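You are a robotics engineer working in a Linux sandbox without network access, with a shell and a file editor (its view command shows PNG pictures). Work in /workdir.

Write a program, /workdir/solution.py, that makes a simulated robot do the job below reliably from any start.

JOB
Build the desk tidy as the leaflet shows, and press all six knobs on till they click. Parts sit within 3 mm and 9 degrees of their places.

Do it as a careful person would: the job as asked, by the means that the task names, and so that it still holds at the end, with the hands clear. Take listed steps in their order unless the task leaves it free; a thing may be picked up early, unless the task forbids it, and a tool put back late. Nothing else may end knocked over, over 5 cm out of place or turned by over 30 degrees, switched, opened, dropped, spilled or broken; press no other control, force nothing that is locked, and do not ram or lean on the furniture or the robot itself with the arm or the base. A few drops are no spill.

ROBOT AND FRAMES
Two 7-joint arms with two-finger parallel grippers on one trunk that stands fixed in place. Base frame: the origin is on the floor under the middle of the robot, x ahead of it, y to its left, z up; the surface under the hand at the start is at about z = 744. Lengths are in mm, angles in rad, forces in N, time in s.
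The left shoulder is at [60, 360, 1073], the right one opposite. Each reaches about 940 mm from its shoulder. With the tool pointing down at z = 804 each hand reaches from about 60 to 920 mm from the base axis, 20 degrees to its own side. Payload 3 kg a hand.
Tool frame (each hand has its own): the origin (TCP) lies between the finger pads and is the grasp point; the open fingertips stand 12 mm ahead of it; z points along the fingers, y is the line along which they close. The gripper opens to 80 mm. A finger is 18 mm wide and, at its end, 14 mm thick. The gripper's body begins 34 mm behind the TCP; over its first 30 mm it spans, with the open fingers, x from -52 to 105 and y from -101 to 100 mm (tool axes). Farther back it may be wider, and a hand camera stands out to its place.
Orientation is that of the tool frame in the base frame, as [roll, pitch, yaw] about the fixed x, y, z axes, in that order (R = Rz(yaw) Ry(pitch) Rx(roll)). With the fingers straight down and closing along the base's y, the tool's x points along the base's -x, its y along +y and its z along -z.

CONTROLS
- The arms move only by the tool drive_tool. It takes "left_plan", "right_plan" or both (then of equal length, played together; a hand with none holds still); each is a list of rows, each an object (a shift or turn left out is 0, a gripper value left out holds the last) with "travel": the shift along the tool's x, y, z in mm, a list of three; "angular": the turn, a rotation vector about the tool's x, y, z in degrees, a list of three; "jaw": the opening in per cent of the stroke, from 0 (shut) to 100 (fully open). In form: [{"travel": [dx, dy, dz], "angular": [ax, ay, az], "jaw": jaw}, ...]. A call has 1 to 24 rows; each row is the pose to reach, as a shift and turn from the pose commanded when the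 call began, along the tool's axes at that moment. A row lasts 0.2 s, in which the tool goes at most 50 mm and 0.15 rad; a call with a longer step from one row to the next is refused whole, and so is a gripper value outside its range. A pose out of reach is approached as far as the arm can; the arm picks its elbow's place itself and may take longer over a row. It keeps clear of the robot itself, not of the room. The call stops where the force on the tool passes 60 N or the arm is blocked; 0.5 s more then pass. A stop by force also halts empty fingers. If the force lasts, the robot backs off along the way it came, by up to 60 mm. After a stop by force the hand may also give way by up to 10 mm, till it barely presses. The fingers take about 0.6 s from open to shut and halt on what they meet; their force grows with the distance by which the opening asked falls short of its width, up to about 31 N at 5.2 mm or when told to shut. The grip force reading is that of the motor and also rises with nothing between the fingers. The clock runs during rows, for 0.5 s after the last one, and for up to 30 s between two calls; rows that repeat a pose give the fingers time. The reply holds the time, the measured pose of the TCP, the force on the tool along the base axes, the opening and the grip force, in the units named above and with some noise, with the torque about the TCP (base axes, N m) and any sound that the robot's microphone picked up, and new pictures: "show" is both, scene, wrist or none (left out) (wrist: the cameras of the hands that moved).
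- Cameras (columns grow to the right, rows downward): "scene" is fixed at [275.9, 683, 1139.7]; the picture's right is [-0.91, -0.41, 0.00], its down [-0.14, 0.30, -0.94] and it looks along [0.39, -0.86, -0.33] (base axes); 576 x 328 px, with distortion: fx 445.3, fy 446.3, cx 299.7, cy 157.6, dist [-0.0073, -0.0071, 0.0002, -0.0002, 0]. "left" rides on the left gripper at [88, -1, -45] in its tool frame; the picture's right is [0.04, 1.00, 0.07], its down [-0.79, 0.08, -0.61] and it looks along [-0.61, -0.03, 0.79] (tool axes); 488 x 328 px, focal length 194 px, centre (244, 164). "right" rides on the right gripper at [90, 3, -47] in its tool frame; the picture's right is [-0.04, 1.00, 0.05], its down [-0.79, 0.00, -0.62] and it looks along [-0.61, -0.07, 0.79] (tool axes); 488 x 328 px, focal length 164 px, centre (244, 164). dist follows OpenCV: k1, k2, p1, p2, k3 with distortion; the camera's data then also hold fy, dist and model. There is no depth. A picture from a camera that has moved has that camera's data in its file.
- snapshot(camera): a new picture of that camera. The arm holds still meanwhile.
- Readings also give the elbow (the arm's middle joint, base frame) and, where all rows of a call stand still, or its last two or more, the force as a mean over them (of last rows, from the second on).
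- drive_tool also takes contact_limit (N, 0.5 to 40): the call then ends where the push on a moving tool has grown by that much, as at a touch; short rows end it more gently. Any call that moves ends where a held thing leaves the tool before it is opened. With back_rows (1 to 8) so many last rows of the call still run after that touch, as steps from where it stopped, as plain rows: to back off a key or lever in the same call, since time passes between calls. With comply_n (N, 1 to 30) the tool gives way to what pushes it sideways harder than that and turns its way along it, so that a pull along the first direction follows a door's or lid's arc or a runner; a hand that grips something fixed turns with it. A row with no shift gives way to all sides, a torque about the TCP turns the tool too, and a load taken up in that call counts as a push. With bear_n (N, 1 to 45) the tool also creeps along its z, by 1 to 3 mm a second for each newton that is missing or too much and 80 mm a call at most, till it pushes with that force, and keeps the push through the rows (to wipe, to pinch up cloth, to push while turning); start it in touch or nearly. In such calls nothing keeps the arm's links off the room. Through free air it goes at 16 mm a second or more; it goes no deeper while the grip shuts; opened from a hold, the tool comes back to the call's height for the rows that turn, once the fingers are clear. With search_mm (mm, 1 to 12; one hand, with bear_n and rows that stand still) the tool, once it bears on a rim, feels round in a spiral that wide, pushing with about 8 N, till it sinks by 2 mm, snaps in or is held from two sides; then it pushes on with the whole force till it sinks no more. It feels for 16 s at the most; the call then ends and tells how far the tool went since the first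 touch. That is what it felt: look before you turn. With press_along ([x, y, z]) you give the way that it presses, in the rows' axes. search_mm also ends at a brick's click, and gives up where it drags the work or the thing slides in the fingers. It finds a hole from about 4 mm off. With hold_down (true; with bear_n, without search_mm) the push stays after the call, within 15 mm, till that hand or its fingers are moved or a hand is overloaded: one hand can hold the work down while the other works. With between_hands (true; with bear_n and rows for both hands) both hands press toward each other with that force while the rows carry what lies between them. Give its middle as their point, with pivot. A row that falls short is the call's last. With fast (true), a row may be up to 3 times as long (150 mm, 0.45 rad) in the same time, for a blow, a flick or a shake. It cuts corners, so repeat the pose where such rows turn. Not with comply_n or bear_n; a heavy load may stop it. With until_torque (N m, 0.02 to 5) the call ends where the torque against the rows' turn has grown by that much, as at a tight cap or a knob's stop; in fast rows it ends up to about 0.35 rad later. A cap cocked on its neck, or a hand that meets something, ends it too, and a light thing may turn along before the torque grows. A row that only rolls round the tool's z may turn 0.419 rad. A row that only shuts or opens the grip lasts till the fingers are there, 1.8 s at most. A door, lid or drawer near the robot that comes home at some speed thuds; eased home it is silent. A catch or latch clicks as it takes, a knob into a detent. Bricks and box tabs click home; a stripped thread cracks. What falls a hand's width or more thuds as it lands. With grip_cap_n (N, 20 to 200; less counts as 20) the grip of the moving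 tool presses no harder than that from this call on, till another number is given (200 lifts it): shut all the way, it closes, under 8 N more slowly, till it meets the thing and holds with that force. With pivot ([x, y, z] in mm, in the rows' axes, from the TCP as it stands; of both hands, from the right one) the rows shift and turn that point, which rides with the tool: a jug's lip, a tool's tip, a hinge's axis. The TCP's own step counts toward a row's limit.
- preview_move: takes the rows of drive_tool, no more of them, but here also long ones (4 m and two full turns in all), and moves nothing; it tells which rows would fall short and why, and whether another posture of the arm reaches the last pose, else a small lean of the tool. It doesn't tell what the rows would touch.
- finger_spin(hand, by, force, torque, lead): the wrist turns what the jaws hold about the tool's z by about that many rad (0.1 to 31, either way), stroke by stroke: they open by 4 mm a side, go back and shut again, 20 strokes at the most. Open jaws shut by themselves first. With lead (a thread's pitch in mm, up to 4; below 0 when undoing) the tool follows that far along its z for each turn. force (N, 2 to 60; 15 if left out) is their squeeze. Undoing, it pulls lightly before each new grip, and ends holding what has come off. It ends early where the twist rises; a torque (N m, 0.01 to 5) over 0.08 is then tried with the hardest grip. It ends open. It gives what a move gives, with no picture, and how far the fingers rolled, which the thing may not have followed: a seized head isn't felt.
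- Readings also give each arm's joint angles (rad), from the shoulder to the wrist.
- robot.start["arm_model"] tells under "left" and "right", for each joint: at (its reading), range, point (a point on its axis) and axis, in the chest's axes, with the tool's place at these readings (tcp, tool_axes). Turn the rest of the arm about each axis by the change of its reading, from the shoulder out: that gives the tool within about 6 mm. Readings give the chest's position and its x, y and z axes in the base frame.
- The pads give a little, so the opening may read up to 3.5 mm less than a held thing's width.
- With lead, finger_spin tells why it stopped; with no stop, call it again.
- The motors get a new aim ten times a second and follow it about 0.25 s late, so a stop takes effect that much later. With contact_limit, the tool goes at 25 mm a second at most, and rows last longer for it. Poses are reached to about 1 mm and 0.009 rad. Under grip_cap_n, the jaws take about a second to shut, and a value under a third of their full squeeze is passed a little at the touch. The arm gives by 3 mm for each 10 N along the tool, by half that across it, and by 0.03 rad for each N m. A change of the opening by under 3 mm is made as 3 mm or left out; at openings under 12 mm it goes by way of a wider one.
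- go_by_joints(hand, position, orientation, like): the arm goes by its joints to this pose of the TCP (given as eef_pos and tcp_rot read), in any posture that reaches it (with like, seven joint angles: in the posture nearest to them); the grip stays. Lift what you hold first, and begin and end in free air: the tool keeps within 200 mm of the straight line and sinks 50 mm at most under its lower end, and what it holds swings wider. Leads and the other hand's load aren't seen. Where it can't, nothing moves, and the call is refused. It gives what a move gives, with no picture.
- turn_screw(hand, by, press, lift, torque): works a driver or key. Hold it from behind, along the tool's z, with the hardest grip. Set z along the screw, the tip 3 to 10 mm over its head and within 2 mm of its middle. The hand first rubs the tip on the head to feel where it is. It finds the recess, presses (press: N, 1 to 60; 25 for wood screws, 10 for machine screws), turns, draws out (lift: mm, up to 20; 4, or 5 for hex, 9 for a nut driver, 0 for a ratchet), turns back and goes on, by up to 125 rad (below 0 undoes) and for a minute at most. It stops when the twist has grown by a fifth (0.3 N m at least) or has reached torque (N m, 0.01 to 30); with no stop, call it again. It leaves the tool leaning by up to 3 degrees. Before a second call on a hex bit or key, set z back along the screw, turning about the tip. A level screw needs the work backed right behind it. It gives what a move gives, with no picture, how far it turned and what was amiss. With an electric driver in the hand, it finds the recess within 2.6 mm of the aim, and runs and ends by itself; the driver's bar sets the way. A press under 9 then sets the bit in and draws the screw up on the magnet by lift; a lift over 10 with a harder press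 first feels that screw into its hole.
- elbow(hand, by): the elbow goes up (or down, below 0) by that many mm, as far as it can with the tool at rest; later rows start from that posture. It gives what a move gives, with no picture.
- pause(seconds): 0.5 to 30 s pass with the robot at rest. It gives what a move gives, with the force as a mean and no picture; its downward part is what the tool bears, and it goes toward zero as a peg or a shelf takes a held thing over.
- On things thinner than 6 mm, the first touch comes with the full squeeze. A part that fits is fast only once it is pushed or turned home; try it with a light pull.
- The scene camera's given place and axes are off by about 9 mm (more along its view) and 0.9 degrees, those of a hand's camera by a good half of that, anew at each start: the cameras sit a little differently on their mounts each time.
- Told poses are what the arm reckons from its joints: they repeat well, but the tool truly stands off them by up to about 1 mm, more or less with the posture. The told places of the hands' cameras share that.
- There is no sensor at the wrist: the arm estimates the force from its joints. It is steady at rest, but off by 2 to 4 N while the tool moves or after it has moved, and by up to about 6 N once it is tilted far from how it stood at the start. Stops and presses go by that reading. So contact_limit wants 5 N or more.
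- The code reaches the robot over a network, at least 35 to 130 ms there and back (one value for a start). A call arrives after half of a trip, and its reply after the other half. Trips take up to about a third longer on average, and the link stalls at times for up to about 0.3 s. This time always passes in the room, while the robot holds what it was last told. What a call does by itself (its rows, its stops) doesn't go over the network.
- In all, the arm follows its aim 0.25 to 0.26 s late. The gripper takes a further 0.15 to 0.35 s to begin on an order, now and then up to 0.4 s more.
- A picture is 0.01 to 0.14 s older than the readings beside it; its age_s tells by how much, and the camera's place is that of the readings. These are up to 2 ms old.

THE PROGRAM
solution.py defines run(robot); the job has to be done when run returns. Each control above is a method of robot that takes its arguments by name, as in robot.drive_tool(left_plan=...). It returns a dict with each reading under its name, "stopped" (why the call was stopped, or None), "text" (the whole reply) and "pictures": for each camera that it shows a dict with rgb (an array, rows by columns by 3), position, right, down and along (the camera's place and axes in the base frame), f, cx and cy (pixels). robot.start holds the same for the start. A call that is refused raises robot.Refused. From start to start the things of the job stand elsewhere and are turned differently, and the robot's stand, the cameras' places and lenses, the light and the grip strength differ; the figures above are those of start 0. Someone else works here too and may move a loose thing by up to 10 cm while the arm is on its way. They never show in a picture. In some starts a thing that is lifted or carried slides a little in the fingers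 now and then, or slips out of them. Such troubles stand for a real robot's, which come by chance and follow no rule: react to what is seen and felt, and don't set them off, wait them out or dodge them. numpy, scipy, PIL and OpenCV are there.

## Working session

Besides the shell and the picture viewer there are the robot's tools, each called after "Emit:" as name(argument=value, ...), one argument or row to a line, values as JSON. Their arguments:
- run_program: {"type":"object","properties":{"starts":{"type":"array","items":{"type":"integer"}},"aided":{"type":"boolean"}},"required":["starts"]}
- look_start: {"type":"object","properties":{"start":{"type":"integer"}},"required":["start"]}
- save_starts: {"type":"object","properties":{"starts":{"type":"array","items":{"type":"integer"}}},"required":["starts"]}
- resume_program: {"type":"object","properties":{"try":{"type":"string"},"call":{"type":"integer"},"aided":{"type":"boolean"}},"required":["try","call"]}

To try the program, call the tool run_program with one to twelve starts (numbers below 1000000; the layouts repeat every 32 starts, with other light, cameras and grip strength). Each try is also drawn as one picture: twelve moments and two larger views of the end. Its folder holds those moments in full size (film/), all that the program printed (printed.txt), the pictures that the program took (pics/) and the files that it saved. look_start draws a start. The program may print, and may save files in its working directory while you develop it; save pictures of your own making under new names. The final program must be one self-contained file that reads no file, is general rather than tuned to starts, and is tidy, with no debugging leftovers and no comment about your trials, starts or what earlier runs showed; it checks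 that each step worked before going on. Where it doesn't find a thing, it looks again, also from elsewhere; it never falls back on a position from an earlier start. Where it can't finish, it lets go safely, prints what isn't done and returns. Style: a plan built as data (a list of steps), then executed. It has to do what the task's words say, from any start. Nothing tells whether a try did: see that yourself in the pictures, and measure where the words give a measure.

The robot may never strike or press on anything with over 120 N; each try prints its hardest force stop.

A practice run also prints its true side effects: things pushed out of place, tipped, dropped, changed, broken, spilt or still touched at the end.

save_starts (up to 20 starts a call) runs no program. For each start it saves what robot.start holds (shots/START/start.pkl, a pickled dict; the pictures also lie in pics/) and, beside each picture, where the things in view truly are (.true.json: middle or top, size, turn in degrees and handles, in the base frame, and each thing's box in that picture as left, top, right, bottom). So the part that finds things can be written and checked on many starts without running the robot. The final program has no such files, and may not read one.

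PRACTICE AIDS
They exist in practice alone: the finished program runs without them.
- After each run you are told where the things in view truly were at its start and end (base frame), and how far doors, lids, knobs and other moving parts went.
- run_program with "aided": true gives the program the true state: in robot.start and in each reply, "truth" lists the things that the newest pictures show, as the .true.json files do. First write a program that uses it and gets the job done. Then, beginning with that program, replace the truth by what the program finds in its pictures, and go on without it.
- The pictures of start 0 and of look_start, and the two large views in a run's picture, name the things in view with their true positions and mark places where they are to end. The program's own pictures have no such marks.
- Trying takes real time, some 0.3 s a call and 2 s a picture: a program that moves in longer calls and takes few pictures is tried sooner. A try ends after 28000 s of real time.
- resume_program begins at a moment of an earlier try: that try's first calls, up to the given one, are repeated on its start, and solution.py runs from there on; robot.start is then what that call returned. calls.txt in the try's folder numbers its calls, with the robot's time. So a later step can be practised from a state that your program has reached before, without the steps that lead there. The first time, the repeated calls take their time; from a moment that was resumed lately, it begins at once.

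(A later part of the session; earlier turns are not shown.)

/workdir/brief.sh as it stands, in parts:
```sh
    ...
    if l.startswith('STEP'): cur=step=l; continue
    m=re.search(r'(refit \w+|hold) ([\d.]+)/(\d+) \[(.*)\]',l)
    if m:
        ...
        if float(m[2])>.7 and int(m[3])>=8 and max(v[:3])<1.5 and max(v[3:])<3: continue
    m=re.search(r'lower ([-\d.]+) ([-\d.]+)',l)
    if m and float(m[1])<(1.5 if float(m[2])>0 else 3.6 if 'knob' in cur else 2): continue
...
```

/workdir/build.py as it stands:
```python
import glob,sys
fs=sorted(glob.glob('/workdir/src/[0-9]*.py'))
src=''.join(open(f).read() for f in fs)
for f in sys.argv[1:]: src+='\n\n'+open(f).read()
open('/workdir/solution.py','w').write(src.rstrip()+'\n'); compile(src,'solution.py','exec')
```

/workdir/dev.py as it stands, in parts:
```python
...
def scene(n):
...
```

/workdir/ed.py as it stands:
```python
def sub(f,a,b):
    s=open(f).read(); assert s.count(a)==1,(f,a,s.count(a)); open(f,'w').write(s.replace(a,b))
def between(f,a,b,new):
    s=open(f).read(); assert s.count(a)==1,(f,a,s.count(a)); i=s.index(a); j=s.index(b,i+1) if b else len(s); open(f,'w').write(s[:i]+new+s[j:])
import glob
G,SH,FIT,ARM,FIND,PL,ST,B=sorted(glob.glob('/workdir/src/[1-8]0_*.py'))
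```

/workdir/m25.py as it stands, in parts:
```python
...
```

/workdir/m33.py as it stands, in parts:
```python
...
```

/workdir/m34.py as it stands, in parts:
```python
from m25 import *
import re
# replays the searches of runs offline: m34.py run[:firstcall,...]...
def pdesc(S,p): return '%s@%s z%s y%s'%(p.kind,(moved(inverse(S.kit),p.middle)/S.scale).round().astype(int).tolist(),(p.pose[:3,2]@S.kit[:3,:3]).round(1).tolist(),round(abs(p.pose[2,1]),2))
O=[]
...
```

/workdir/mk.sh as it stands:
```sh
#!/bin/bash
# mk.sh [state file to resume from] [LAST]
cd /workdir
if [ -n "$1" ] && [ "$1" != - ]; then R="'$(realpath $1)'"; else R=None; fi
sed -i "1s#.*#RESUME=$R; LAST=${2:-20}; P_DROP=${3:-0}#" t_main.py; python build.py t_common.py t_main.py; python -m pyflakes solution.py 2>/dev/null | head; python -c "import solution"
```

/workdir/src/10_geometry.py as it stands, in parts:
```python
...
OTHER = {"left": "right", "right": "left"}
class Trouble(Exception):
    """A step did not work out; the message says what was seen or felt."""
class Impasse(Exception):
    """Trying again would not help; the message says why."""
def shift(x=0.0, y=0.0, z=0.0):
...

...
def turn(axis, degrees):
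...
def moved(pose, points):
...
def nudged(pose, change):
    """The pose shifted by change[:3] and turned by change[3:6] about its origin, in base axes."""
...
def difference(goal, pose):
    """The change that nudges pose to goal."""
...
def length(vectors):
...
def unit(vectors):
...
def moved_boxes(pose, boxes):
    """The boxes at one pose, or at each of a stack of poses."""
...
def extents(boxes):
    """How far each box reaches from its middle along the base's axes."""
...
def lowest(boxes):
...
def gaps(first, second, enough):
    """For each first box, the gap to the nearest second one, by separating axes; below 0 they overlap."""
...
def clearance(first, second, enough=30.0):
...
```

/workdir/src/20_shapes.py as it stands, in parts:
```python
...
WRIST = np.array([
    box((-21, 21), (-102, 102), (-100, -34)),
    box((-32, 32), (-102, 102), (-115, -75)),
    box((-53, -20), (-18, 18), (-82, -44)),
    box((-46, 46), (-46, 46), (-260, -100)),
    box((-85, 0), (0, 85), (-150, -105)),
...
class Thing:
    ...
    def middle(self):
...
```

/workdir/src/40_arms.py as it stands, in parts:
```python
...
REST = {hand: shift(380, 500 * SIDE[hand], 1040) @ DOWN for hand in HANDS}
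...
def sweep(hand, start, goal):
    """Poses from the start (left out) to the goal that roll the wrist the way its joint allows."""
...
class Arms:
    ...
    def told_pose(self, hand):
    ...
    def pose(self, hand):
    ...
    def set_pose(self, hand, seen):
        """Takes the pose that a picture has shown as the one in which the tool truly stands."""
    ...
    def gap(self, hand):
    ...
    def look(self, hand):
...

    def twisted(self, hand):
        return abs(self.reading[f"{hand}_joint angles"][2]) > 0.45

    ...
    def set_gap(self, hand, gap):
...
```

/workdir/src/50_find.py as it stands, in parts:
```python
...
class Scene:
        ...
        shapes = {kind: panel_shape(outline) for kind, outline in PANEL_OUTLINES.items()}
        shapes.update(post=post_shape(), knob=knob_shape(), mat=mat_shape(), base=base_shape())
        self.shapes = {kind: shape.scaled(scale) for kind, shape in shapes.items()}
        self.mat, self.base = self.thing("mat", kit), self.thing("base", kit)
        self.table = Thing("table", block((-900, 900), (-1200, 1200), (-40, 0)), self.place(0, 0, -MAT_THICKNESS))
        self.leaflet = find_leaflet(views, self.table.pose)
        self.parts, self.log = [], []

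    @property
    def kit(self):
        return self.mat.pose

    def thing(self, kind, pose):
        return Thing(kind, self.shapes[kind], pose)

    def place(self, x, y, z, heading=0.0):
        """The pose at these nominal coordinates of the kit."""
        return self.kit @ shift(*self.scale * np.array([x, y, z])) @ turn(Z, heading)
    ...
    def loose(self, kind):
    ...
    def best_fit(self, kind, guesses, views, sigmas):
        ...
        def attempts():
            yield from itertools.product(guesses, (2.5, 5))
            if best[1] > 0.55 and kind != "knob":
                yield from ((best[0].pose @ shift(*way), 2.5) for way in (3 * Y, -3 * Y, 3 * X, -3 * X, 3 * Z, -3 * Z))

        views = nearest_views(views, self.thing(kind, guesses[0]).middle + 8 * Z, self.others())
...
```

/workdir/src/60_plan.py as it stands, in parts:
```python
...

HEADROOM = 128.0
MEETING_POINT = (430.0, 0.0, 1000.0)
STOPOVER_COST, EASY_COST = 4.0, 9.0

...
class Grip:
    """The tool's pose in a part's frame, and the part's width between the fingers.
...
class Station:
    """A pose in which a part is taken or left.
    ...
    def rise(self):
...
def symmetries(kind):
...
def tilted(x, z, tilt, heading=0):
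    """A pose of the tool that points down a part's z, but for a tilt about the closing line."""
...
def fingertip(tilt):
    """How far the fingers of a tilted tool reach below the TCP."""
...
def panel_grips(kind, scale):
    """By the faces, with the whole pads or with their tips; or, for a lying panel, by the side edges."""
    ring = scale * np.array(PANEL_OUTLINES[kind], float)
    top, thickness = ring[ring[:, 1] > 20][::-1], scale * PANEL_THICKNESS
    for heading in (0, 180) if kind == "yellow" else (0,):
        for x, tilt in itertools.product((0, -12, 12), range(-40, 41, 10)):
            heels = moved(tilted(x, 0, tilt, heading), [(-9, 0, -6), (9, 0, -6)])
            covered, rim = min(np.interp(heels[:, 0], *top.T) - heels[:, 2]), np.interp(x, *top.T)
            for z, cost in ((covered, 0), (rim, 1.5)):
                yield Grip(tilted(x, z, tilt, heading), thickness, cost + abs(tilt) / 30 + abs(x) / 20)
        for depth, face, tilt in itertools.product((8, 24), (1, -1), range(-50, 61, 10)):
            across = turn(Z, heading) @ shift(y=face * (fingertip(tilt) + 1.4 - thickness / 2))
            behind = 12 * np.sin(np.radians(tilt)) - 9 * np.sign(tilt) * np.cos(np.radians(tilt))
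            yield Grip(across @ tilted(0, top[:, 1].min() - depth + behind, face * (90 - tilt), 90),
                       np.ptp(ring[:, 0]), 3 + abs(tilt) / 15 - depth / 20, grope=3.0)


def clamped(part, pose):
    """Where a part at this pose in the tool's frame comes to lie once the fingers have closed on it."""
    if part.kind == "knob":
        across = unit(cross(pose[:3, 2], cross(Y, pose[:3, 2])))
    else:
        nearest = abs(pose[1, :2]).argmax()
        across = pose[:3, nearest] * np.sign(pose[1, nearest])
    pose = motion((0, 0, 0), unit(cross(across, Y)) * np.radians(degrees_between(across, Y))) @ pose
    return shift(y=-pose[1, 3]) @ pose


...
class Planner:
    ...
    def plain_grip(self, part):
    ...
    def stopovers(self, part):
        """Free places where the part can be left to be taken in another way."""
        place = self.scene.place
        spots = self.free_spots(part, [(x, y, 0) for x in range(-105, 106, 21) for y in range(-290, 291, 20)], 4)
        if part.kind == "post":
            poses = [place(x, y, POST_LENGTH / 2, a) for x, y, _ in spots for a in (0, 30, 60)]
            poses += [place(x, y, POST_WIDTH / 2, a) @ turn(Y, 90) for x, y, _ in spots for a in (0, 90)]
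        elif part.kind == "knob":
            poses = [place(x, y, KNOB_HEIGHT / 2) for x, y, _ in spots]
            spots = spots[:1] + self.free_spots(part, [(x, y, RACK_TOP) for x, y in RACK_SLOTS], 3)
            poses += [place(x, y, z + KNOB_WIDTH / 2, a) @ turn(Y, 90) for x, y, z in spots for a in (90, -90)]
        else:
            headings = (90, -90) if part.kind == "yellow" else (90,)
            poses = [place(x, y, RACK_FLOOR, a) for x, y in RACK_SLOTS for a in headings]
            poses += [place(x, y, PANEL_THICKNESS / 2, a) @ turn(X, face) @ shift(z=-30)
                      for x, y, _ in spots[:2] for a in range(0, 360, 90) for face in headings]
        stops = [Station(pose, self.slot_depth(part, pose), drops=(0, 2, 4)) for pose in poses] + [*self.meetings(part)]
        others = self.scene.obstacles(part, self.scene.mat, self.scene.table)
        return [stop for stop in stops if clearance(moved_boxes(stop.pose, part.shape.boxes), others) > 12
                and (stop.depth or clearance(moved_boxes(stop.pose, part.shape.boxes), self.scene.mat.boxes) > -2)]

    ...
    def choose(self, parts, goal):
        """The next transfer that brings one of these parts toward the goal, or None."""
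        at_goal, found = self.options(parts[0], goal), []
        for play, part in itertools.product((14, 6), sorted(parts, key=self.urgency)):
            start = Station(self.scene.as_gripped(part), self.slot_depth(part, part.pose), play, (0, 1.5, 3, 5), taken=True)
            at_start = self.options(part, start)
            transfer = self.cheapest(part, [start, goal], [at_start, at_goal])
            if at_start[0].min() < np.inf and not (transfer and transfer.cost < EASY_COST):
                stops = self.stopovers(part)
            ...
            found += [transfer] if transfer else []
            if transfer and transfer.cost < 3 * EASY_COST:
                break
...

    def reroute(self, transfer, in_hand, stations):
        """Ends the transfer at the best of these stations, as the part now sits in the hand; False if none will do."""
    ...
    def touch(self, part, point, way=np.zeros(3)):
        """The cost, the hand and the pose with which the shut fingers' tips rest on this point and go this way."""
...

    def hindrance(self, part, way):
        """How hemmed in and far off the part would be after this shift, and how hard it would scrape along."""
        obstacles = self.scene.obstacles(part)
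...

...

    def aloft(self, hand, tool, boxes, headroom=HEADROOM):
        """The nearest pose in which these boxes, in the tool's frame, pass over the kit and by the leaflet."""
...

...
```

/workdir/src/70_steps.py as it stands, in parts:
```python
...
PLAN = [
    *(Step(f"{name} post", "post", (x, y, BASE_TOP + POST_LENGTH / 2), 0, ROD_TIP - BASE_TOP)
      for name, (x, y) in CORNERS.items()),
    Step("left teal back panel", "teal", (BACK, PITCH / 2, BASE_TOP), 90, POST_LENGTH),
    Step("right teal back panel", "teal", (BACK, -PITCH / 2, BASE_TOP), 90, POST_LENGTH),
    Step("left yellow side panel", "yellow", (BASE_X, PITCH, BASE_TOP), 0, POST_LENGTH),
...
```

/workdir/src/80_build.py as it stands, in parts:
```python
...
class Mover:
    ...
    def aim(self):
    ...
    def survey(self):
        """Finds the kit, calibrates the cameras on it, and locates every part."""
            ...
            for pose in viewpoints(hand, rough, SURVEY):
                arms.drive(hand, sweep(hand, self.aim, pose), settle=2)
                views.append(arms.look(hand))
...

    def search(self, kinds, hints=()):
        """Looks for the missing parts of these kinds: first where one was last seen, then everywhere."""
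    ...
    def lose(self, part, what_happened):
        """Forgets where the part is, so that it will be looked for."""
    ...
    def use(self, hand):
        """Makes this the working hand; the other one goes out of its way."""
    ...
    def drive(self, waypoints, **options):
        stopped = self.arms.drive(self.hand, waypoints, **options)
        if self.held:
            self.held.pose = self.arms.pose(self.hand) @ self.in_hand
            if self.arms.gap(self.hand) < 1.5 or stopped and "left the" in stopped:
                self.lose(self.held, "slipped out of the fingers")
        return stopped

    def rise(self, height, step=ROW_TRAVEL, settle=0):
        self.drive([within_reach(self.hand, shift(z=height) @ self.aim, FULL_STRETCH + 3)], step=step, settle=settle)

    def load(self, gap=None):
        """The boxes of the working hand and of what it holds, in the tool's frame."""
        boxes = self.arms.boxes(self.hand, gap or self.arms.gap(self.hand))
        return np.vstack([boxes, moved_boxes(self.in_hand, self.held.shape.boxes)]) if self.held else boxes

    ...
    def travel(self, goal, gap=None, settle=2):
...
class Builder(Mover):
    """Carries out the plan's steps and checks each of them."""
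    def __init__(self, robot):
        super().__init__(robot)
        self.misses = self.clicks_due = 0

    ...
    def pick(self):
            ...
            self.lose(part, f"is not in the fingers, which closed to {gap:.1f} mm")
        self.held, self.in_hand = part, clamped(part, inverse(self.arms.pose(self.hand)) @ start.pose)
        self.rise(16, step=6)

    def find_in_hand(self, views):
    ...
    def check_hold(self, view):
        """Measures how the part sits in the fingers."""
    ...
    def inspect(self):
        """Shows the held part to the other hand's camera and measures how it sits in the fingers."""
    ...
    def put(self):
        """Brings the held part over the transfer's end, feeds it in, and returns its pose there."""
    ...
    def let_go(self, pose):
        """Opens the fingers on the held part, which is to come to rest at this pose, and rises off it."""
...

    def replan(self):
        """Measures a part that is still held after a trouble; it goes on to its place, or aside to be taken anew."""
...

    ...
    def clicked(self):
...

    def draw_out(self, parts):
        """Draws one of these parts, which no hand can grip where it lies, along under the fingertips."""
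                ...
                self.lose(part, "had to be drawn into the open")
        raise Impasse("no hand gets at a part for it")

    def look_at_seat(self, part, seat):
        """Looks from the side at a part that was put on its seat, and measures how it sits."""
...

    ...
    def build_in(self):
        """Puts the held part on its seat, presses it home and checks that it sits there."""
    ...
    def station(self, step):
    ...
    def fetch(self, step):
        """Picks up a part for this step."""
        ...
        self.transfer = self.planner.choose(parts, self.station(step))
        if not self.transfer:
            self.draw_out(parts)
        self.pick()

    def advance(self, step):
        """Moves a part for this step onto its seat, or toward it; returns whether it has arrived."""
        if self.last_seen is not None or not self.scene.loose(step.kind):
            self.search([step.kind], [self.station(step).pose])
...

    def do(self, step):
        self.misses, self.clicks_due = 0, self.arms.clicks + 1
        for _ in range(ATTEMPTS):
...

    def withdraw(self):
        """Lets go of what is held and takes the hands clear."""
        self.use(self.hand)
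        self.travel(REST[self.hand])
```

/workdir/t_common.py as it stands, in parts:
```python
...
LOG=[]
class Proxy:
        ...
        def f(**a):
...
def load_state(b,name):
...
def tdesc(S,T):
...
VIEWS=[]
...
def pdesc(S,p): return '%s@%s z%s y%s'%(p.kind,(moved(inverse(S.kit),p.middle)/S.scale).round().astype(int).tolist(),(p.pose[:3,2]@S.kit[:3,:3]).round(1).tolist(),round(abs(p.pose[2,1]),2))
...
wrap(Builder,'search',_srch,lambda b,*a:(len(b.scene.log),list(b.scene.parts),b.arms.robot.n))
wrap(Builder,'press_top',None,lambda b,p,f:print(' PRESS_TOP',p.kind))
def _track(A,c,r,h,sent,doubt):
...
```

```bash
cd /workdir && python - <<'E'
from ed import *
between(PL,'        for depth, face, tilt in itertools.product((8, 24)','def clamped','''        for z, face, tilt in itertools.product((ring[3, 1] + 10, top[:, 1].min() - 8), (1, -1), range(-40, 61, 10)):
            across = turn(Z, heading) @ shift(y=face * (fingertip(tilt) + 1.4 - thickness / 2))
            behind = 12 * np.sin(np.radians(tilt)) - 9 * np.sign(tilt) * np.cos(np.radians(tilt))
            yield Grip(across @ tilted(0, z + behind, face * (90 - tilt), 90), np.ptp(ring[:, 0]),
                       2 + abs(tilt) / 10, grope=3.0)


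''')
sub(PL,'for x, y, _ in spots[:2] for a in range(0, 360, 90) for face in headings]','for x, y, _ in spots for a in range(0, 360, 60) for face in headings]')
sub(FIND,'''                yield from ((best[0].pose @ shift(*way), 2.5) for way in (3 * Y, -3 * Y, 3 * X, -3 * X, 3 * Z, -3 * Z))
''','''                changes = [turn(X, 3), turn(X, -3)] + [shift(*far * axis) for axis in (Y, X, Z) for far in (3, -3)]
                yield from ((best[0].pose @ change, 2.5) for change in changes)
''')
between(PL,'    def hindrance(self','    def aloft(','''    def hindrance(self, part, hand_boxes, way):
        """How hard the part scrapes along on this way, and how hemmed in and far off it and a hand on it end up."""
        obstacles = self.scene.obstacles(part)
        obstacles = obstacles[(obstacles[:, 0] + extents(obstacles))[:, 2] > lowest(part.boxes) + 4]
        room = np.array([gaps(obstacles, moved_boxes(shift(*share * way), part.boxes), 30) for share in np.linspace(0, 1, 7)])
        scraping = (room[0].clip(None, 0) - room).max()
        hemmed_in = 60 - room[-1].min() - clearance(moved_boxes(shift(*way), hand_boxes), obstacles)
        x, y, _ = part.middle + way
        outside = (abs(moved(inverse(self.scene.kit), part.middle + way)[:2]) - (125, 380)).clip(0).sum()
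        return 10 * scraping + 3 * hemmed_in + 2 * outside + np.hypot(x - 520, y / 2) / 2 + length(way) / 5

    def rake(self, part):
        """The hand, its pose on the part and the shift with which it draws the part into the open, or None."""
        points = [one[0] + share * one[4].max() * one[1 + one[4].argmax()] + min(one[4] / (abs(one[1:4, 2]) + 1e-6)) * Z
                  for one in part.boxes for share in (0, -0.6, 0.6)]
        from_above = min((part.pose @ same @ grip.tool for same in symmetries(part.kind) for grip in self.grips[part.kind]),
                         key=lambda tool: tool[2, 2])
        ways = [moved(turn(Z, heading), (far, 0, 0)) for heading in range(0, 360, 15) for far in (25, 50, 90, 140)]
        for way in sorted(ways, key=partial(self.hindrance, part, moved_boxes(from_above, WRIST[:1])))[:40]:
            way = unit(way) * min(length(way), STROKE_LENGTH)
            cost, hand, tool = min((self.touch(part, point, way) for point in points),
                                   key=lambda touch: touch[0] + length(touch[2][:2, 3] - part.middle[:2]) / 10)
            if cost < np.inf:
                return hand, tool, way
        return None

''')
sub(PL,'HEADROOM = 128.0\n','HEADROOM, STROKE_LENGTH = 128.0, 50.0\n')
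between(B,'    def replan(self','    @property\n    def clicked','''    def hand_over(self):
        """Passes the held panel to the other hand, which takes it by its faces."""
        arms, part, giver, meeting = self.arms, self.held, self.hand, self.transfer.end
        self.travel(meeting.pose @ self.transfer.leave)
        self.check_hold(arms.look(giver))
        taker, grip = meeting.taker, self.planner.plain_grip(part)
        tool = min((part.pose @ same for same in symmetries(part.kind)),
                   key=lambda pose: length(difference(pose, meeting.pose)[3:])) @ grip.tool
        arms.set_pose(taker, arms.told_pose(taker))
        stopped = (arms.drive(taker, sweep(taker, arms.aim(taker), tool @ shift(z=-70)), gap=24)
                   or arms.drive(taker, [tool], step=5, contact_limit=10))
        if stopped or abs(arms.set_gap(taker, 0) - grip.width) > 2:
            leaving = taker
        else:
            leaving, self.hand, self.transfer.hand = giver, taker, taker
            self.in_hand = inverse(tool) @ part.pose
        arms.set_gap(leaving, arms.gap(leaving) + 14)
        arms.drive(leaving, [arms.aim(leaving) @ shift(z=-70)], step=20)
        arms.drive(leaving, sweep(leaving, arms.aim(leaving), REST[leaving]), settle=0)

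    def replan(self, goal):
        """Measures how the held part sits in the fingers; it goes on to the goal, or aside to be taken anew."""
        transfer, planner = self.transfer, self.planner
        self.rise(15, step=6)
        self.inspect()
        onward = [goal] * (self.misses < 2)
        back = [Station(transfer.start.pose, transfer.start.depth, 6, (0, 3, 6, 12))]
        if not any(planner.reroute(transfer, self.in_hand, stations)
                   for stations in (onward, planner.stopovers(self.held), back)):
            raise Trouble("there is no place to leave it")

''')
between(B,'''        if self.held:
            self.replan()''','    def do(self','''        if self.held:
            self.replan(self.station(step))
        else:
            self.fetch(step)
        if self.transfer.end.final:
            self.build_in()
        elif self.transfer.end.taker:
            self.hand_over()
        else:
            self.let_go(self.put())
        return self.transfer.end.final

''')
sub(B,'''        self.held, self.in_hand = part, clamped(part, inverse(self.arms.pose(self.hand)) @ start.pose)
''','''        self.held, self.in_hand = part, clamped(part, inverse(self.arms.pose(self.hand)) @ start.pose)
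        self.misses = 0
''')
sub(B,'        self.misses, self.clicks_due = 0, self.arms.clicks + 1','        self.clicks_due = self.arms.clicks + 1')
sub(B,'''        raise Impasse("no hand gets at a part for it")''','''        self.lose(parts[0], "lies where no hand gets at it")''')
E
cat >> m33.py <<'E'
if not t:
    t0=time.time(); r=P.rake(part); print('rake',r and (r[0],tdesc(S,r[1]),(r[2]@S.kit[:3,:3]).round()),time.time()-t0)
E
for c in 380 399 418 438 457 477; do python m33.py runs/021_start130/state_9_$c.pkl | grep -v stops; done
```

```text
[59, 157, 17] lean87 hd-167 172 start feasible [3 0]
('left', np.float64(8.672902212075305), '[53, 145, 29] lean-2 hd-116', '[-267, -123, 277] lean24 hd-94')
[17, 175, 22] lean81 hd-174 172 start feasible [8 0]
('left', np.float64(9.329731862119628), '[8, 156, 32] lean5 hd-116', '[-267, -129, 282] lean34 hd-94')
[-28, 161, 19] lean78 hd-178 172 start feasible [0 0]
None
rake ('left', '[-36, 129, 26] lean0 hd-19', array([-28., -41.,  -0.])) 0.7757468223571777
[-41, 141, 2] lean90 hd-67 172 start feasible [0 0]
None
rake ('left', '[-60, 117, 16] lean0 hd-49', array([-38., -32.,  -0.])) 0.8494017124176025
[-67, 103, 2] lean90 hd-86 172 start feasible [0 0]
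None
rake ('right', '[-87, 79, 16] lean0 hd-34', array([-19., -16.,  -0.])) 0.8771340847015381
[-77, 85, 2] lean90 hd-89 172 start feasible [2 2]
('left', np.float64(35.09283984481214), '[-93, 52, 17] lean-39 hd-116', '[-89, 67, 17] lean-40 hd-150')
```

```bash
cd /workdir && cat > t_spin.py <<'E'
def run(robot):
    r=Proxy(robot); b=Builder(r); load_state(b,'/workdir/runs/021_start130/state_9_477.pkl'); r.n=477; S=b.scene
    try:
        part=S.loose('yellow')[0]
        for gap,ang in ((0,-30),(16,-30)):
            c,hand,tool=b.planner.touch(part,part.middle+2*Z); b.touch(hand,tool)
            if gap: b.rise(5); b.arms.set_gap(hand,gap); b.drive([shift(z=-6)@tool],step=4,contact_limit=8)
            print(pdesc(S,part),tdesc(S,b.aim))
            b.drive([nudged(b.aim,np.r_[0,0,0,0,0,np.radians(ang)])],step=4,bear_n=6); print(b.arms.reading['text'][:600]); b.rise(25,settle=2); print(tdesc(S,b.aim))
            try: b.lose(part,'x')
            except Trouble: pass
            b.search(['yellow']); part=S.loose('yellow')[0]
        b.do(PLAN[9])
    finally: pickle.dump(VIEWS,open('views.pkl','wb')); pickle.dump(LOG,open('log.pkl','wb'))
    print(' '*2500)
E
python build.py t_common.py t_spin.py && python -c "import solution"
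```

```text
(no output)
```

Emit:
resume_program(
  try="021_start130",
  call=477,
  aided=true,
)

```text
start 130: the program ran to its end; ended at 1156 s after 112 calls; force stops 0; side effects: none; picture: runs/022_start130/film.png
truly, at the start (base frame, mm): grooved post middle [698.0, 498.0, 776.0], turned 53.0 degrees; grooved post middle [501.0, 371.0, 776.0], turned 50.0 degrees; grooved post middle [815.0, 372.0, 776.0], turned 147.0 degrees; grooved post middle [573.0, -170.0, 786.0], turned -156.0 degrees; grooved post middle [709.0, -195.0, 776.0], turned -162.0 degrees; grooved post middle [858.0, 185.0, 749.0], turned 106.0 degrees; teal tidy panel middle [632.0, 312.0, 788.0], turned -85.0 degrees; teal tidy panel middle [719.0, -46.0, 788.0], turned -85.0 degrees; yellow tidy panel middle [689.0, 317.0, 787.0], turned 95.0 degrees; yellow tidy panel middle [776.0, -42.0, 787.0], turned 95.0 degrees; orange tidy panel middle [575.0, 308.0, 781.0], turned 95.0 degrees; purple divider middle [747.0, 322.0, 780.0], turned 95.0 degrees; pink tidy panel middle [662.0, -51.0, 773.0], turned 95.0 degrees; pink tidy panel middle [604.0, -56.0, 773.0], turned -85.0 degrees; raspberry knob middle [509.0, 203.0, 746.0], turned 30.0 degrees; raspberry knob middle [573.0, -44.0, 756.0], turned 56.0 degrees
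truly, at the end (base frame, mm): grooved post middle [689.0, 134.0, 798.0], turned 5.0 degrees; grooved post middle [695.0, 68.0, 798.0], turned -84.0 degrees; grooved post middle [756.0, 140.0, 798.0], turned 94.0 degrees; grooved post middle [684.0, 201.0, 798.0], turned -175.0 degrees; grooved post middle [762.0, 73.0, 798.0], turned 94.0 degrees; grooved post middle [751.0, 207.0, 798.0], turned -176.0 degrees; teal tidy panel middle [753.0, 174.0, 796.0], turned -86.0 degrees; teal tidy panel middle [759.0, 106.0, 796.0], turned -85.0 degrees; yellow tidy panel middle [729.0, 70.0, 795.0], turned 5.0 degrees; yellow tidy panel middle [718.0, 204.0, 795.0], turned 5.0 degrees; orange tidy panel middle [575.0, 308.0, 781.0], turned 95.0 degrees; purple divider middle [747.0, 322.0, 780.0], turned 95.0 degrees; pink tidy panel middle [662.0, -51.0, 773.0], turned 95.0 degrees; pink tidy panel middle [604.0, -56.0, 773.0], turned -85.0 degrees; raspberry knob middle [509.0, 203.0, 746.0], turned 30.0 degrees; raspberry knob middle [573.0, -44.0, 756.0], turned 56.0 degrees
```

```bash
cd /workdir && grep -v "^ *$" runs/022_start130/printed.txt | cut -c1-170 | head -60
```

```text
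    #484 {'stopped': "stopped in row 10 (right hand): contact"}
yellow@[-91, 57, 2] z[-0.4, -0.9, 0.0] y1.0 [-92, 57, 17] lean0 hd25
t: 939.6
left_eef_pos: [379.6, 499.4, 1039.3]
left_tcp_rot: [-3.138, 0.0, 3.14]
left_ft_force: [-0.9, -0.4, 0.2]
left_ft_torque: [0.22, 0.02, 0.01]
left_finger_gap: 79.5
left_grasp_force: 0.1
left_joint angles: [0.03, -0.648, -0.431, 2.716, -0.291, 1.047, -0.175]
left_elbow: [-70.0, 397.7, 1370.0]
right_eef_pos: [584.6, 181.2, 765.0]
right_tcp_rot: [3.136, 0.001, -3.138]
right_ft_force: [-1.8, 1.9, 5.3]
right_ft_torque: [-0.43, -0.09, -0.07]
right_finger_gap: 0.0
right_grasp_force: 32.9
right_joint angles: [0.899, 1.073, -0.143, 1.196, 0.168, 0.878, 0.721]
right_elbow: [266.0, -120.0, 1152.1]
[-92, 57, 41] lean0 hd-4
 searched #486-501 missing [] ['yellow@[-92, 58, 2] z[-0.5, -0.8, 0.0] y1.0'] [(0.5, 0.96)]
    #510 {'stopped': "stopped in row 10 (right hand): contact"}
    #513 {'stopped': "stopped in row 4 (right hand): contact"}
yellow@[-92, 58, 2] z[-0.5, -0.8, 0.0] y1.0 [-93, 58, 17] lean0 hd25
t: 1003.5
left_eef_pos: [379.6, 499.6, 1039.8]
left_tcp_rot: [-3.142, -0.004, 3.14]
left_ft_force: [-1.3, 0.3, 0.9]
left_ft_torque: [0.4, -0.11, 0.01]
left_finger_gap: 79.5
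left_grasp_force: 0.0
left_joint angles: [0.002, -0.639, -0.401, 2.716, -0.274, 1.045, -0.187]
left_elbow: [-67.1, 392.9, 1372.0]
right_eef_pos: [584.2, 182.1, 764.8]
right_tcp_rot: [3.138, 0.003, 3.136]
right_ft_force: [0.3, 0.5, 6.9]
right_ft_torque: [-0.07, 0.03, -0.06]
right_finger_gap: 16.2
right_grasp_force: 0.3
right_joint angles: [0.969, 1.089, -0.244, 1.187, 0.278, 0.894, 0.682]
right_elbow: [256.3, -109.8, 1148.9]
[-92, 59, 40] lean0 hd-5
 searched #515-530 missing [] ['yellow@[-96, 60, 2] z[-0.6, -0.8, 0.0] y1.0'] [(0.53, 0.96)]
 pick right 19.4 [-94, 63, 15] lean9 hd50 -> [-42, -267, 15] lean10 hd90 STOPOVER t=1036
  #537 refit yellow 0.93/73 [-0.01  0.15 -0.03  0.07]
  #539 refit yellow 0.90/119 [ 0.08  0.73 -0.19 -0.01]
    #540 {'stopped': "stopped in row 14 (right hand): contact"}
  #544 hold 0.99/101 [-0.32  0.06  0.68 -0.11  0.27  0.07]
  steer [-0.8  21.31  0.28] [-0.26  0.26 -0.1 ]
  #547 hold 0.96/101 [-0.31 -0.22 -0.26 -0.11 -0.02  0.11]
  steer [-0.31  1.58  0.32] [-0.33  0.5  -0.49]
  lower 0.0 -1.0 [-0.   -1.11  0.24] [-1.3  0.9  1.8]
 pick left 8.5 [-42, -251, 14] lean0 hd-90 -> [-268, -123, 277] lean24 hd-94 STOPOVER t=1080
  #558 refit yellow 1.00/66 [ 0.41 -1.23 -0.02 -0.35]
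  #560 refit yellow 0.96/74 [ 0.05 -0.   -0.08 -0.35]
  #565 hold 0.75/108 [-0.16 -0.06  0.01 -0.03  0.19 -0.42]
  #577 WIDE2 0.80/127 [ 1.75  0.01 -0.65  0.11  0.02 -0.1 ]
 REROUTE [51, -70, 59] lean0 hd0 True
  #579 hold 0.95/39 [-0.49 -0.11 -0.12  0.07 -0.28 -0.06]
  #579 refit post 0.97/105 [ 0.2  -0.05 -0.01  0.05]
```

```bash
cd /workdir && python - <<'E'
from ed import *
between(B,'    def withdraw(self',None,'''    def withdraw(self):
        """Sets down what is still held where it was taken, and takes the hands clear."""
        if self.held:
            tool = self.transfer.start.pose @ self.transfer.take
            with suppress(Trouble):
                self.travel(self.aloft(tool))
                self.drive([tool], step=5, contact_limit=8)
                self.let_go(self.held.pose)
        if self.planner:
            with suppress(Trouble):
                self.use(OTHER[self.hand])
        else:
            self.arms.swing(self.hand, REST[self.hand])


''')
sub(G,'import re\n','import re\nfrom contextlib import suppress\n')
sub(ARM,'''    def twisted(self''','''    def swing(self, hand, goal, **options):
        """Goes to the goal through free air."""
        return self.drive(hand, sweep(hand, self.aim(hand), goal), **options)

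    def twisted(self''')
s=open(B).read()
import re
s=s.replace('arms.drive(hand, sweep(hand, self.aim, pose), settle=2)','arms.swing(hand, pose, settle=2)')
s,n=re.subn(r'arms\.drive\((\w+), sweep\(\1, arms\.aim\(\1\), ([^()]+|tool @ shift\(z=-70\))\)',r'arms.swing(\1, \2',s); print(n)
open(B,'w').write(s)
between(B,'    def draw_out(self','    def look_at_seat','''    def draw_out(self, part):
        """Draws a part that lies awkwardly along under the fingertips, if they get at it."""
        stroke = self.planner.rake(part)
        if stroke:
            hand, tool, way = stroke
            self.strokes += 1
            self.touch(hand, tool)
            self.drive([shift(*way) @ self.aim], step=4, bear_n=6, press_along=(-Z @ tool[:3, :3]).tolist())
            self.rise(25, settle=2)
            part.pose = shift(*way) @ part.pose
            self.lose(part, "had to be drawn into the open")

''')
sub(B,'''        if not self.transfer:
            self.draw_out(parts)
''','''        if not self.transfer:
            for part in parts:
                self.draw_out(part)
            self.lose(parts[0], "lies where no hand gets at it")
        if self.transfer.cost > HARD_COST and self.transfer.grip.grope and self.strokes < 4:
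            self.draw_out(self.transfer.part)
''')
sub(B,'self.misses = self.clicks_due = 0','self.misses = self.strokes = self.clicks_due = 0')
sub(B,'''        self.clicks_due = self.arms.clicks + 1
        for _ in''','''        self.strokes, self.clicks_due = 0, self.arms.clicks + 1
        for _ in''')
sub(PL,'STOPOVER_COST, EASY_COST = 4.0, 9.0','STOPOVER_COST, EASY_COST, HARD_COST = 4.0, 9.0, 27.0')
sub(PL,'3 * EASY_COST','HARD_COST')
open('src/99_run.py','w').write('''def run(robot):
    builder, undone = Builder(robot), list(PLAN)
    try:
        builder.survey()
        for step in PLAN:
            builder.do(step)
            undone.remove(step)
    except (Trouble, Impasse, robot.Refused) as reason:
        print(f"Stopped: {reason}. Not done: {', '.join(step.name for step in undone)}.")
    else:
        print("The desk tidy is built and all six knobs have clicked.")
    builder.withdraw()
''')
E
cat build.py; grep -n "swing" src/80_build.py; ./mk.sh - 20 0.5
```

```text
6
import glob,sys
fs=sorted(glob.glob('/workdir/src/[0-9]*.py'))
src=''.join(open(f).read() for f in fs)
for f in sys.argv[1:]: src+='\n\n'+open(f).read()
open('/workdir/solution.py','w').write(src.rstrip()+'\n'); compile(src,'solution.py','exec')
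47:            arms.swing(hand, overview, settle=2)
52:            arms.swing(idle, REST[idle], settle=0)
54:                arms.swing(hand, pose, settle=2)
219:        arms.swing(idle, facing, gap=STROKE, settle=2)
221:        arms.swing(idle, REST[idle])
268:        """Feels for the opening that lies this high over the seat. A miss may swing a panel in the fingers."""
309:        stopped = (arms.swing(taker, tool @ shift(z=-70), gap=24)
318:        arms.swing(leaving, REST[leaving], settle=0)
483:            self.arms.swing(self.hand, REST[self.hand])
```

Emit:
run_program(
  starts=[3,12],
  aided=true,
)

```text
start 3: the program ran to its end; ended at 2206 s after 1111 calls; force stops 0; side effects: tidy panel was dropped, not set down; picture: runs/023_start3/film.png
truly, at the start (base frame, mm): grooved post middle [493.0, 103.0, 781.0], turned 29.0 degrees; grooved post middle [665.0, 269.0, 771.0], turned -178.0 degrees; grooved post middle [774.0, 32.0, 771.0], turned -74.0 degrees; grooved post middle [560.0, -361.0, 781.0], turned 32.0 degrees; grooved post middle [426.0, -392.0, 771.0], turned 147.0 degrees; grooved post middle [631.0, -455.0, 743.0], turned 3.0 degrees; teal tidy panel middle [653.0, 103.0, 782.0], turned 77.0 degrees; teal tidy panel middle [518.0, -237.0, 782.0], turned 77.0 degrees; yellow tidy panel middle [463.0, -224.0, 781.0], turned 77.0 degrees; yellow tidy panel middle [542.0, 128.0, 781.0], turned -103.0 degrees; orange tidy panel middle [574.0, -249.0, 775.0], turned -103.0 degrees; purple divider middle [709.0, 91.0, 774.0], turned -103.0 degrees; pink tidy panel middle [630.0, -262.0, 768.0], turned 77.0 degrees; pink tidy panel middle [597.0, 116.0, 768.0], turned -103.0 degrees; raspberry knob middle [446.0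, -93.0, 751.0], turned -135.0 degrees; raspberry knob middle [561.0, 238.0, 751.0], turned -135.0 degrees
truly, at the end (base frame, mm): grooved post middle [650.0, -149.0, 792.0], turned -13.0 degrees; grooved post middle [586.0, -135.0, 792.0], turned -103.0 degrees; grooved post middle [665.0, -84.0, 792.0], turned -103.0 degrees; grooved post middle [680.0, -20.0, 792.0], turned 79.0 degrees; grooved post middle [615.0, -5.0, 792.0], turned -13.0 degrees; grooved post middle [600.0, -70.0, 792.0], turned -103.0 degrees; teal tidy panel middle [658.0, -116.0, 791.0], turned 77.0 degrees; teal tidy panel middle [672.0, -52.0, 791.0], turned 77.0 degrees; yellow tidy panel middle [647.0, -12.0, 790.0], turned -13.0 degrees; yellow tidy panel middle [618.0, -143.0, 790.0], turned -12.0 degrees; orange tidy panel middle [633.0, -78.0, 784.0], turned 168.0 degrees; purple divider middle [625.0, -110.0, 774.0], turned -103.0 degrees; pink tidy panel middle [561.0, -232.0, 760.0], turned 77.0 degrees; pink tidy panel middle [608.0, -38.0, 776.0], turned -102.0 degrees; raspberry knob middle [680.0, -20.0, 839.0], turned -108.0 degrees; raspberry knob middle [600.0, -70.0, 839.0], turned 153.0 degrees

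start 12: the program ran to its end; ended at 2631 s after 1322 calls; force stops 0; side effects: none; picture: runs/023_start12/film.png
truly, at the start (base frame, mm): grooved post middle [546.0, 30.0, 780.0], turned -120.0 degrees; grooved post middle [587.0, 318.0, 741.0], turned 7.0 degrees; grooved post middle [859.0, -29.0, 741.0], turned -87.0 degrees; grooved post middle [529.0, -40.0, 780.0], turned -89.0 degrees; grooved post middle [579.0, -399.0, 780.0], turned 161.0 degrees; grooved post middle [906.0, -336.0, 741.0], turned 94.0 degrees; teal tidy panel middle [749.0, 128.0, 781.0], turned 94.0 degrees; teal tidy panel middle [775.0, -248.0, 781.0], turned 94.0 degrees; yellow tidy panel middle [571.0, 116.0, 780.0], turned -86.0 degrees; yellow tidy panel middle [597.0, -260.0, 780.0], turned -86.0 degrees; orange tidy panel middle [631.0, 120.0, 774.0], turned -86.0 degrees; purple divider middle [715.0, -252.0, 773.0], turned -86.0 degrees; pink tidy panel middle [656.0, -256.0, 766.0], turned 94.0 degrees; pink tidy panel middle [690.0, 124.0, 766.0], turned 94.0 degrees; raspberry knob middle [542.0, 82.0, 749.0], turned 61.0 degrees; raspberry knob middle [607.0, -187.0, 749.0], turned 105.0 degrees
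truly, at the end (base frame, mm): grooved post middle [758.0, -60.0, 792.0], turned -176.0 degrees; grooved post middle [694.0, -134.0, 792.0], turned 95.0 degrees; grooved post middle [859.0, -29.0, 741.0], turned -87.0 degrees; grooved post middle [753.0, 10.0, 792.0], turned 5.0 degrees; grooved post middle [689.0, -65.0, 792.0], turned 96.0 degrees; grooved post middle [763.0, -129.0, 792.0], turned 177.0 degrees; teal tidy panel middle [761.0, -94.0, 790.0], turned 95.0 degrees; teal tidy panel middle [756.0, -26.0, 790.0], turned -86.0 degrees; yellow tidy panel middle [721.0, -27.0, 789.0], turned 81.0 degrees; yellow tidy panel middle [729.0, -131.0, 789.0], turned 5.0 degrees; orange tidy panel middle [723.0, -62.0, 783.0], turned 4.0 degrees; purple divider middle [726.0, -97.0, 773.0], turned -86.0 degrees; pink tidy panel middle [572.0, 115.0, 766.0], turned -86.0 degrees; pink tidy panel middle [690.0, 124.0, 766.0], turned 94.0 degrees; raspberry knob middle [543.0, 83.0, 749.0], turned 61.0 degrees; raspberry knob middle [607.0, -187.0, 749.0], turned 105.0 degrees
```

```bash
cd /workdir && cat > br.py <<'E'
import sys,re,glob
# compact per-step story: br.py N [maxchars per step]
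for d in sorted(glob.glob('runs/*'))[-int(sys.argv[1]):] if sys.argv[1].isdigit() else ['runs/'+sys.argv[1]]:
    print('==',d); cur='pre'; ev=[]; odd=False
    def flush():
        if odd:
            s=' '.join(ev); m=int(sys.argv[2]) if len(sys.argv)>2 else 420; print(cur,s if len(s)<m else s[:m-60]+' ... '+s[-60:])
    for l in open(d+'/printed.txt'):
        l=l.strip()
        if l.startswith('STEP'): flush(); w=l.split(); cur='%s %s#%s:'%(w[1],w[-3] if w[-3] in('post','knob') else [x for x in w if x in('teal','yellow','purple','orange','pink')][0],w[-1]); ev=[]; odd=False
        elif m:=re.match(r'pick (\w)\w+ ([\d.]+) .*?lean(-?\d+).*-> (\[.*\]) lean(-?\d+).*?(STOP)?(OVER)? t=',l): ev.append('%s%.0f(%s>%s)%s'%(m[1].upper(),float(m[2]),m[3],m[5],('H' if eval(m[4])[2]>200 else 'S') if 'STOP' in l else ''))
        elif m:=re.search(r'(TEST |in )row (\d+).*left the tool',l): ev.append(('drop' if 'TEST' in l else 'SLIP')+m[2]); odd|='TEST' not in l
        elif m:=re.match(r'searched #(\d+)-(\d+) missing (\[.*?\]) \[(.*)\] \[',l):
            ev.append('<%s%s %s>'%(m[1],' MISSING'+m[3] if m[3]!='[]' else '',re.sub(r"[' ]|(?<=[-\[,y])0(?=\.)|\.0\b",'',m[4].replace(' ',''))))
            odd|=m[3]!='[]' or int(m[2])-int(m[1])>25
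        elif l.startswith('RAKE'): ev.append('rake' if 'None' not in l else 'NORAKE'); odd=True
        elif l.startswith('REROUTE'): ev.append('on' if 'True' in l else 'aside')
        elif 'WIDE2' in l: v=[float(x) for x in re.search(r'\[(.*)\]',l)[1].split()]; ev.append('insp%s(%.0f,%.0f,%.0f)'%(l.split()[2][:4],v[0],v[2],v[4]))
        elif m:=re.match(r'lower ([-\d.]+) ([-\d.]+)',l):
            if float(m[2])>0 and float(m[1])>1.5: ev.append('x'); odd|=ev[-3:]==['x']*3
        elif l.startswith('PRESS_TOP'): ev.append('PRESS'); odd=True
        elif "'pop'" in l: ev.append('POP'); odd=True
        elif m:=re.match(r'[a-z ]+(?:post|panel|knob|divider): (.*)',l):
            if 'slipped out' not in l and 'drawn into' not in l: ev.append('!'+re.sub(r'the \w+ part ','',m[1])[:60]+'!'); odd=True
        elif re.match('IMPASSE|TROUBLE|FAILED|ALL DONE|Traceback|\w+Error',l): ev.append(l[:90]); odd=True
    flush()
E
python br.py 2 700
```

```text
== runs/023_start12
4 post#241: L7(-40>49) x x x x x
5 post#291: NORAKE !lies where no hand gets at it! <291 post@[189,24,1]z[1,-,]y> NORAKE !lies where no hand gets at it! <305 post@[189,24,1]z[1,-,]y> NORAKE !lies where no hand gets at it! <318 post@[189,25,1]z[1,-,]y.05> NORAKE !lies where no hand gets at it! <331 post@[189,24,1]z[1,-,]y> NORAKE !lies where no hand gets at it! <344 post@[189,25,1]z[1,-,]y.05> NORAKE !lies where no hand gets at it! <357 post@[189,24,1]z[1,-,]y> NORAKE !lies where no hand gets at it! <370 post@[189,25,1]z[1,-,]y> NORAKE !lies where no hand gets at it! <383 post@[189,24,1]z[1,-,]y> NORAKE !lies where no hand gets at it! <396 post@[189,24,1]z[1,-,]y> NORAKE !lies  ...  !lies where no hand gets at it! IMPASSE it failed too often
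6 teal#591: <591 MISSING['post'] > R2(0>0) drop7 <601 post@[189,24,1]z[1,-,-]y,teal@[88,-174,44]z[-,-1,]y> R9(49>-40) x
11 orange#860: R5(0>0) drop7 <870 orange@[-38,-6,28]z[.2,1,]y> rake <890 orange@[-50,21,2]z[.3,1,]y1> rake <912 orange@[-90,48,2]z[.3,1,]y1> L17(-40>-65)H insp0.79(1,-0,-0) aside R5(0>0)
12 pink#992: R5(0>0) !it has slid in the fingers! insp0.79(0,2,-0) on !it cannot be brought over its place! drop5 <1015 pink@[-48,28,2]z[-1,.2,-]y1> R18(0>0)S L9(0>25)H insp0.73(0,1,-1) aside R5(0>0) !it cannot be brought over its place! insp0.78(0,3,-0) on !it cannot be brought over its place! insp0.76(0,0,-1) on !it cannot be brought over its place! insp0.77(-1,-0,-1) on !it cannot be brought over its place! insp0.83(0,-0,-0) on !it cannot be brought over its place! insp0.76(-2,-1,2) on !it cannot be brought over its place! insp0.82(2,-0,-4) on !it cannot be brought over its place! insp0.80(-0,1,1) on !it cannot be brought over its place! insp ... e brought over its place! IMPASSE it failed too often FAILED
== runs/023_start3
4 post#156: L2(0>0) drop15 <170 post@[20,29,29]z[,-,1]y> L3(9>10) !is not where it was! <188 post@[3,23,52]z[-,-,1]y> R2(0>0) !cannot be reached: the fingers met something! <210 post@[12,23,52]z[-,,1]y> L2(0>0) x
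12 pink#519: R5(0>0) drop12 <529 pink@[15,34,34]z[-,-,1]y>
13 pink#608: R5(0>0) drop5 <619 pink@[57,-189,18]z[-1,,]y1> rake <640 MISSING['pink'] > IMPASSE no part for it is to be seen
14 knob#719: L3(0>0) x PRESS
15 knob#764: L3(0>0) drop15 <776 MISSING['pink'] knob@[-66,16,11]z[1,-.2,.1]y.01> R15(2>0)S L7(-45>45) PRESS
16 knob#856: L3(0>0) drop12 <866 MISSING['pink'] knob@[-42,-116,8]z[,-,1]y> L3(-15>-14)
17 knob#905: L3(-15>-15) drop5 <915 MISSING['pink'] knob@[-93,306,8]z[-,-,1]y> L3(-15>-15) PRESS
18 knob#963: L2(0>0) drop15 <975 MISSING['pink'] knob@[-97,-179,24]z[,,1]y> L2(0>0) PRESS
19 knob#1035: R2(0>0) drop5 <1050 MISSING['pink'] knob@[-169,236,-2]z[,-,1]y> R2(0>0) PRESS FAILED/workdir/br.py:25: SyntaxWarning: invalid escape sequence '\w'
  elif re.match('IMPASSE|TROUBLE|FAILED|ALL DONE|Traceback|\w+Error',l): ev.append(l[:90]); odd=True
```

```bash
cd /workdir && sed -i "s/re.match('IMPASSE/re.match(r'IMPASSE/" br.py; grep -A22 "STEP 14" runs/023_start3/printed.txt | cut -c1-140 | tail -17; python m34.py 023_start3:170,188,619,640
```

```text
    #734 {'stopped': "stopped in row 4 (left hand): contact"}
  lower 3.1 4.9 [-0.2   0.06  8.07] [ 3.2 -1.6  0.4]
  steer [-0.33 -0.66 10.77] [ 0.14 -0.12 -0.08]
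  lower -0.2 4.9 [-0.97 -0.4   4.77] [-0.1 -0.5 -0.7]
  lower 2.9 -1.0 [-0.76 -0.65  1.85] [0.4 0.  3.1]
  push False [-4.6, 4.1, 50.8]
  #754 refit seat 0.95/40 [-0.08 -1.32  1.91 -0.  ]
 PRESS_TOP knob
    #759 {'stopped': "stopped in row 8 (left hand): contact"}
    #762 {'heard': 'snap'}
  push True [-5.0, 7.5, 28.5]
STEP 15 back left knob call 764
 pick left 2.8 [-137, -59, 14] lean0 hd158 -> [86, 70, 105] lean0 hd-89  t=1555
  #769 refit knob 0.98/40 [ 0.29  0.14  0.   -0.77]
  #771 refit knob 0.89/40 [-0.2  -0.12  0.04 -0.55]
    #776 {'stopped': 'TEST row 15: the held thing left the tool'}
back left knob: the knob part slipped out of the fingers
023_start3 170 12s [] [('post@[20, 29, 29] z[0.0, -0.0, 1.0] y0.0', 23.3, False)] 45 [(0.35, 0.54), (0.32, 0.51), (0.32, 0.58), (0.28, 0.61), (0.61, 0.61)]
023_start3 188 4s [] [('post@[201, 220, 47] z[-0.2, -0.1, 1.0] y0.01', 99.0, False)] 15 [(0.37, 0.7)]
023_start3 619 3s [] [('pink@[56, -190, 19] z[-1.0, -0.0, 0.0] y1.0', 1.7, 0.2)] 18 [(1.0, 0.71), (1.0, 0.66), (1.0, 0.66), (1.0, 0.66), (0.59, 0.87)]
023_start3 640 20s ['pink'] [] 59 [(0.52, 0.68), (0.52, 0.54), (0.52, 0.52), (0.52, 0.72), (0.48, 0.58)]
```

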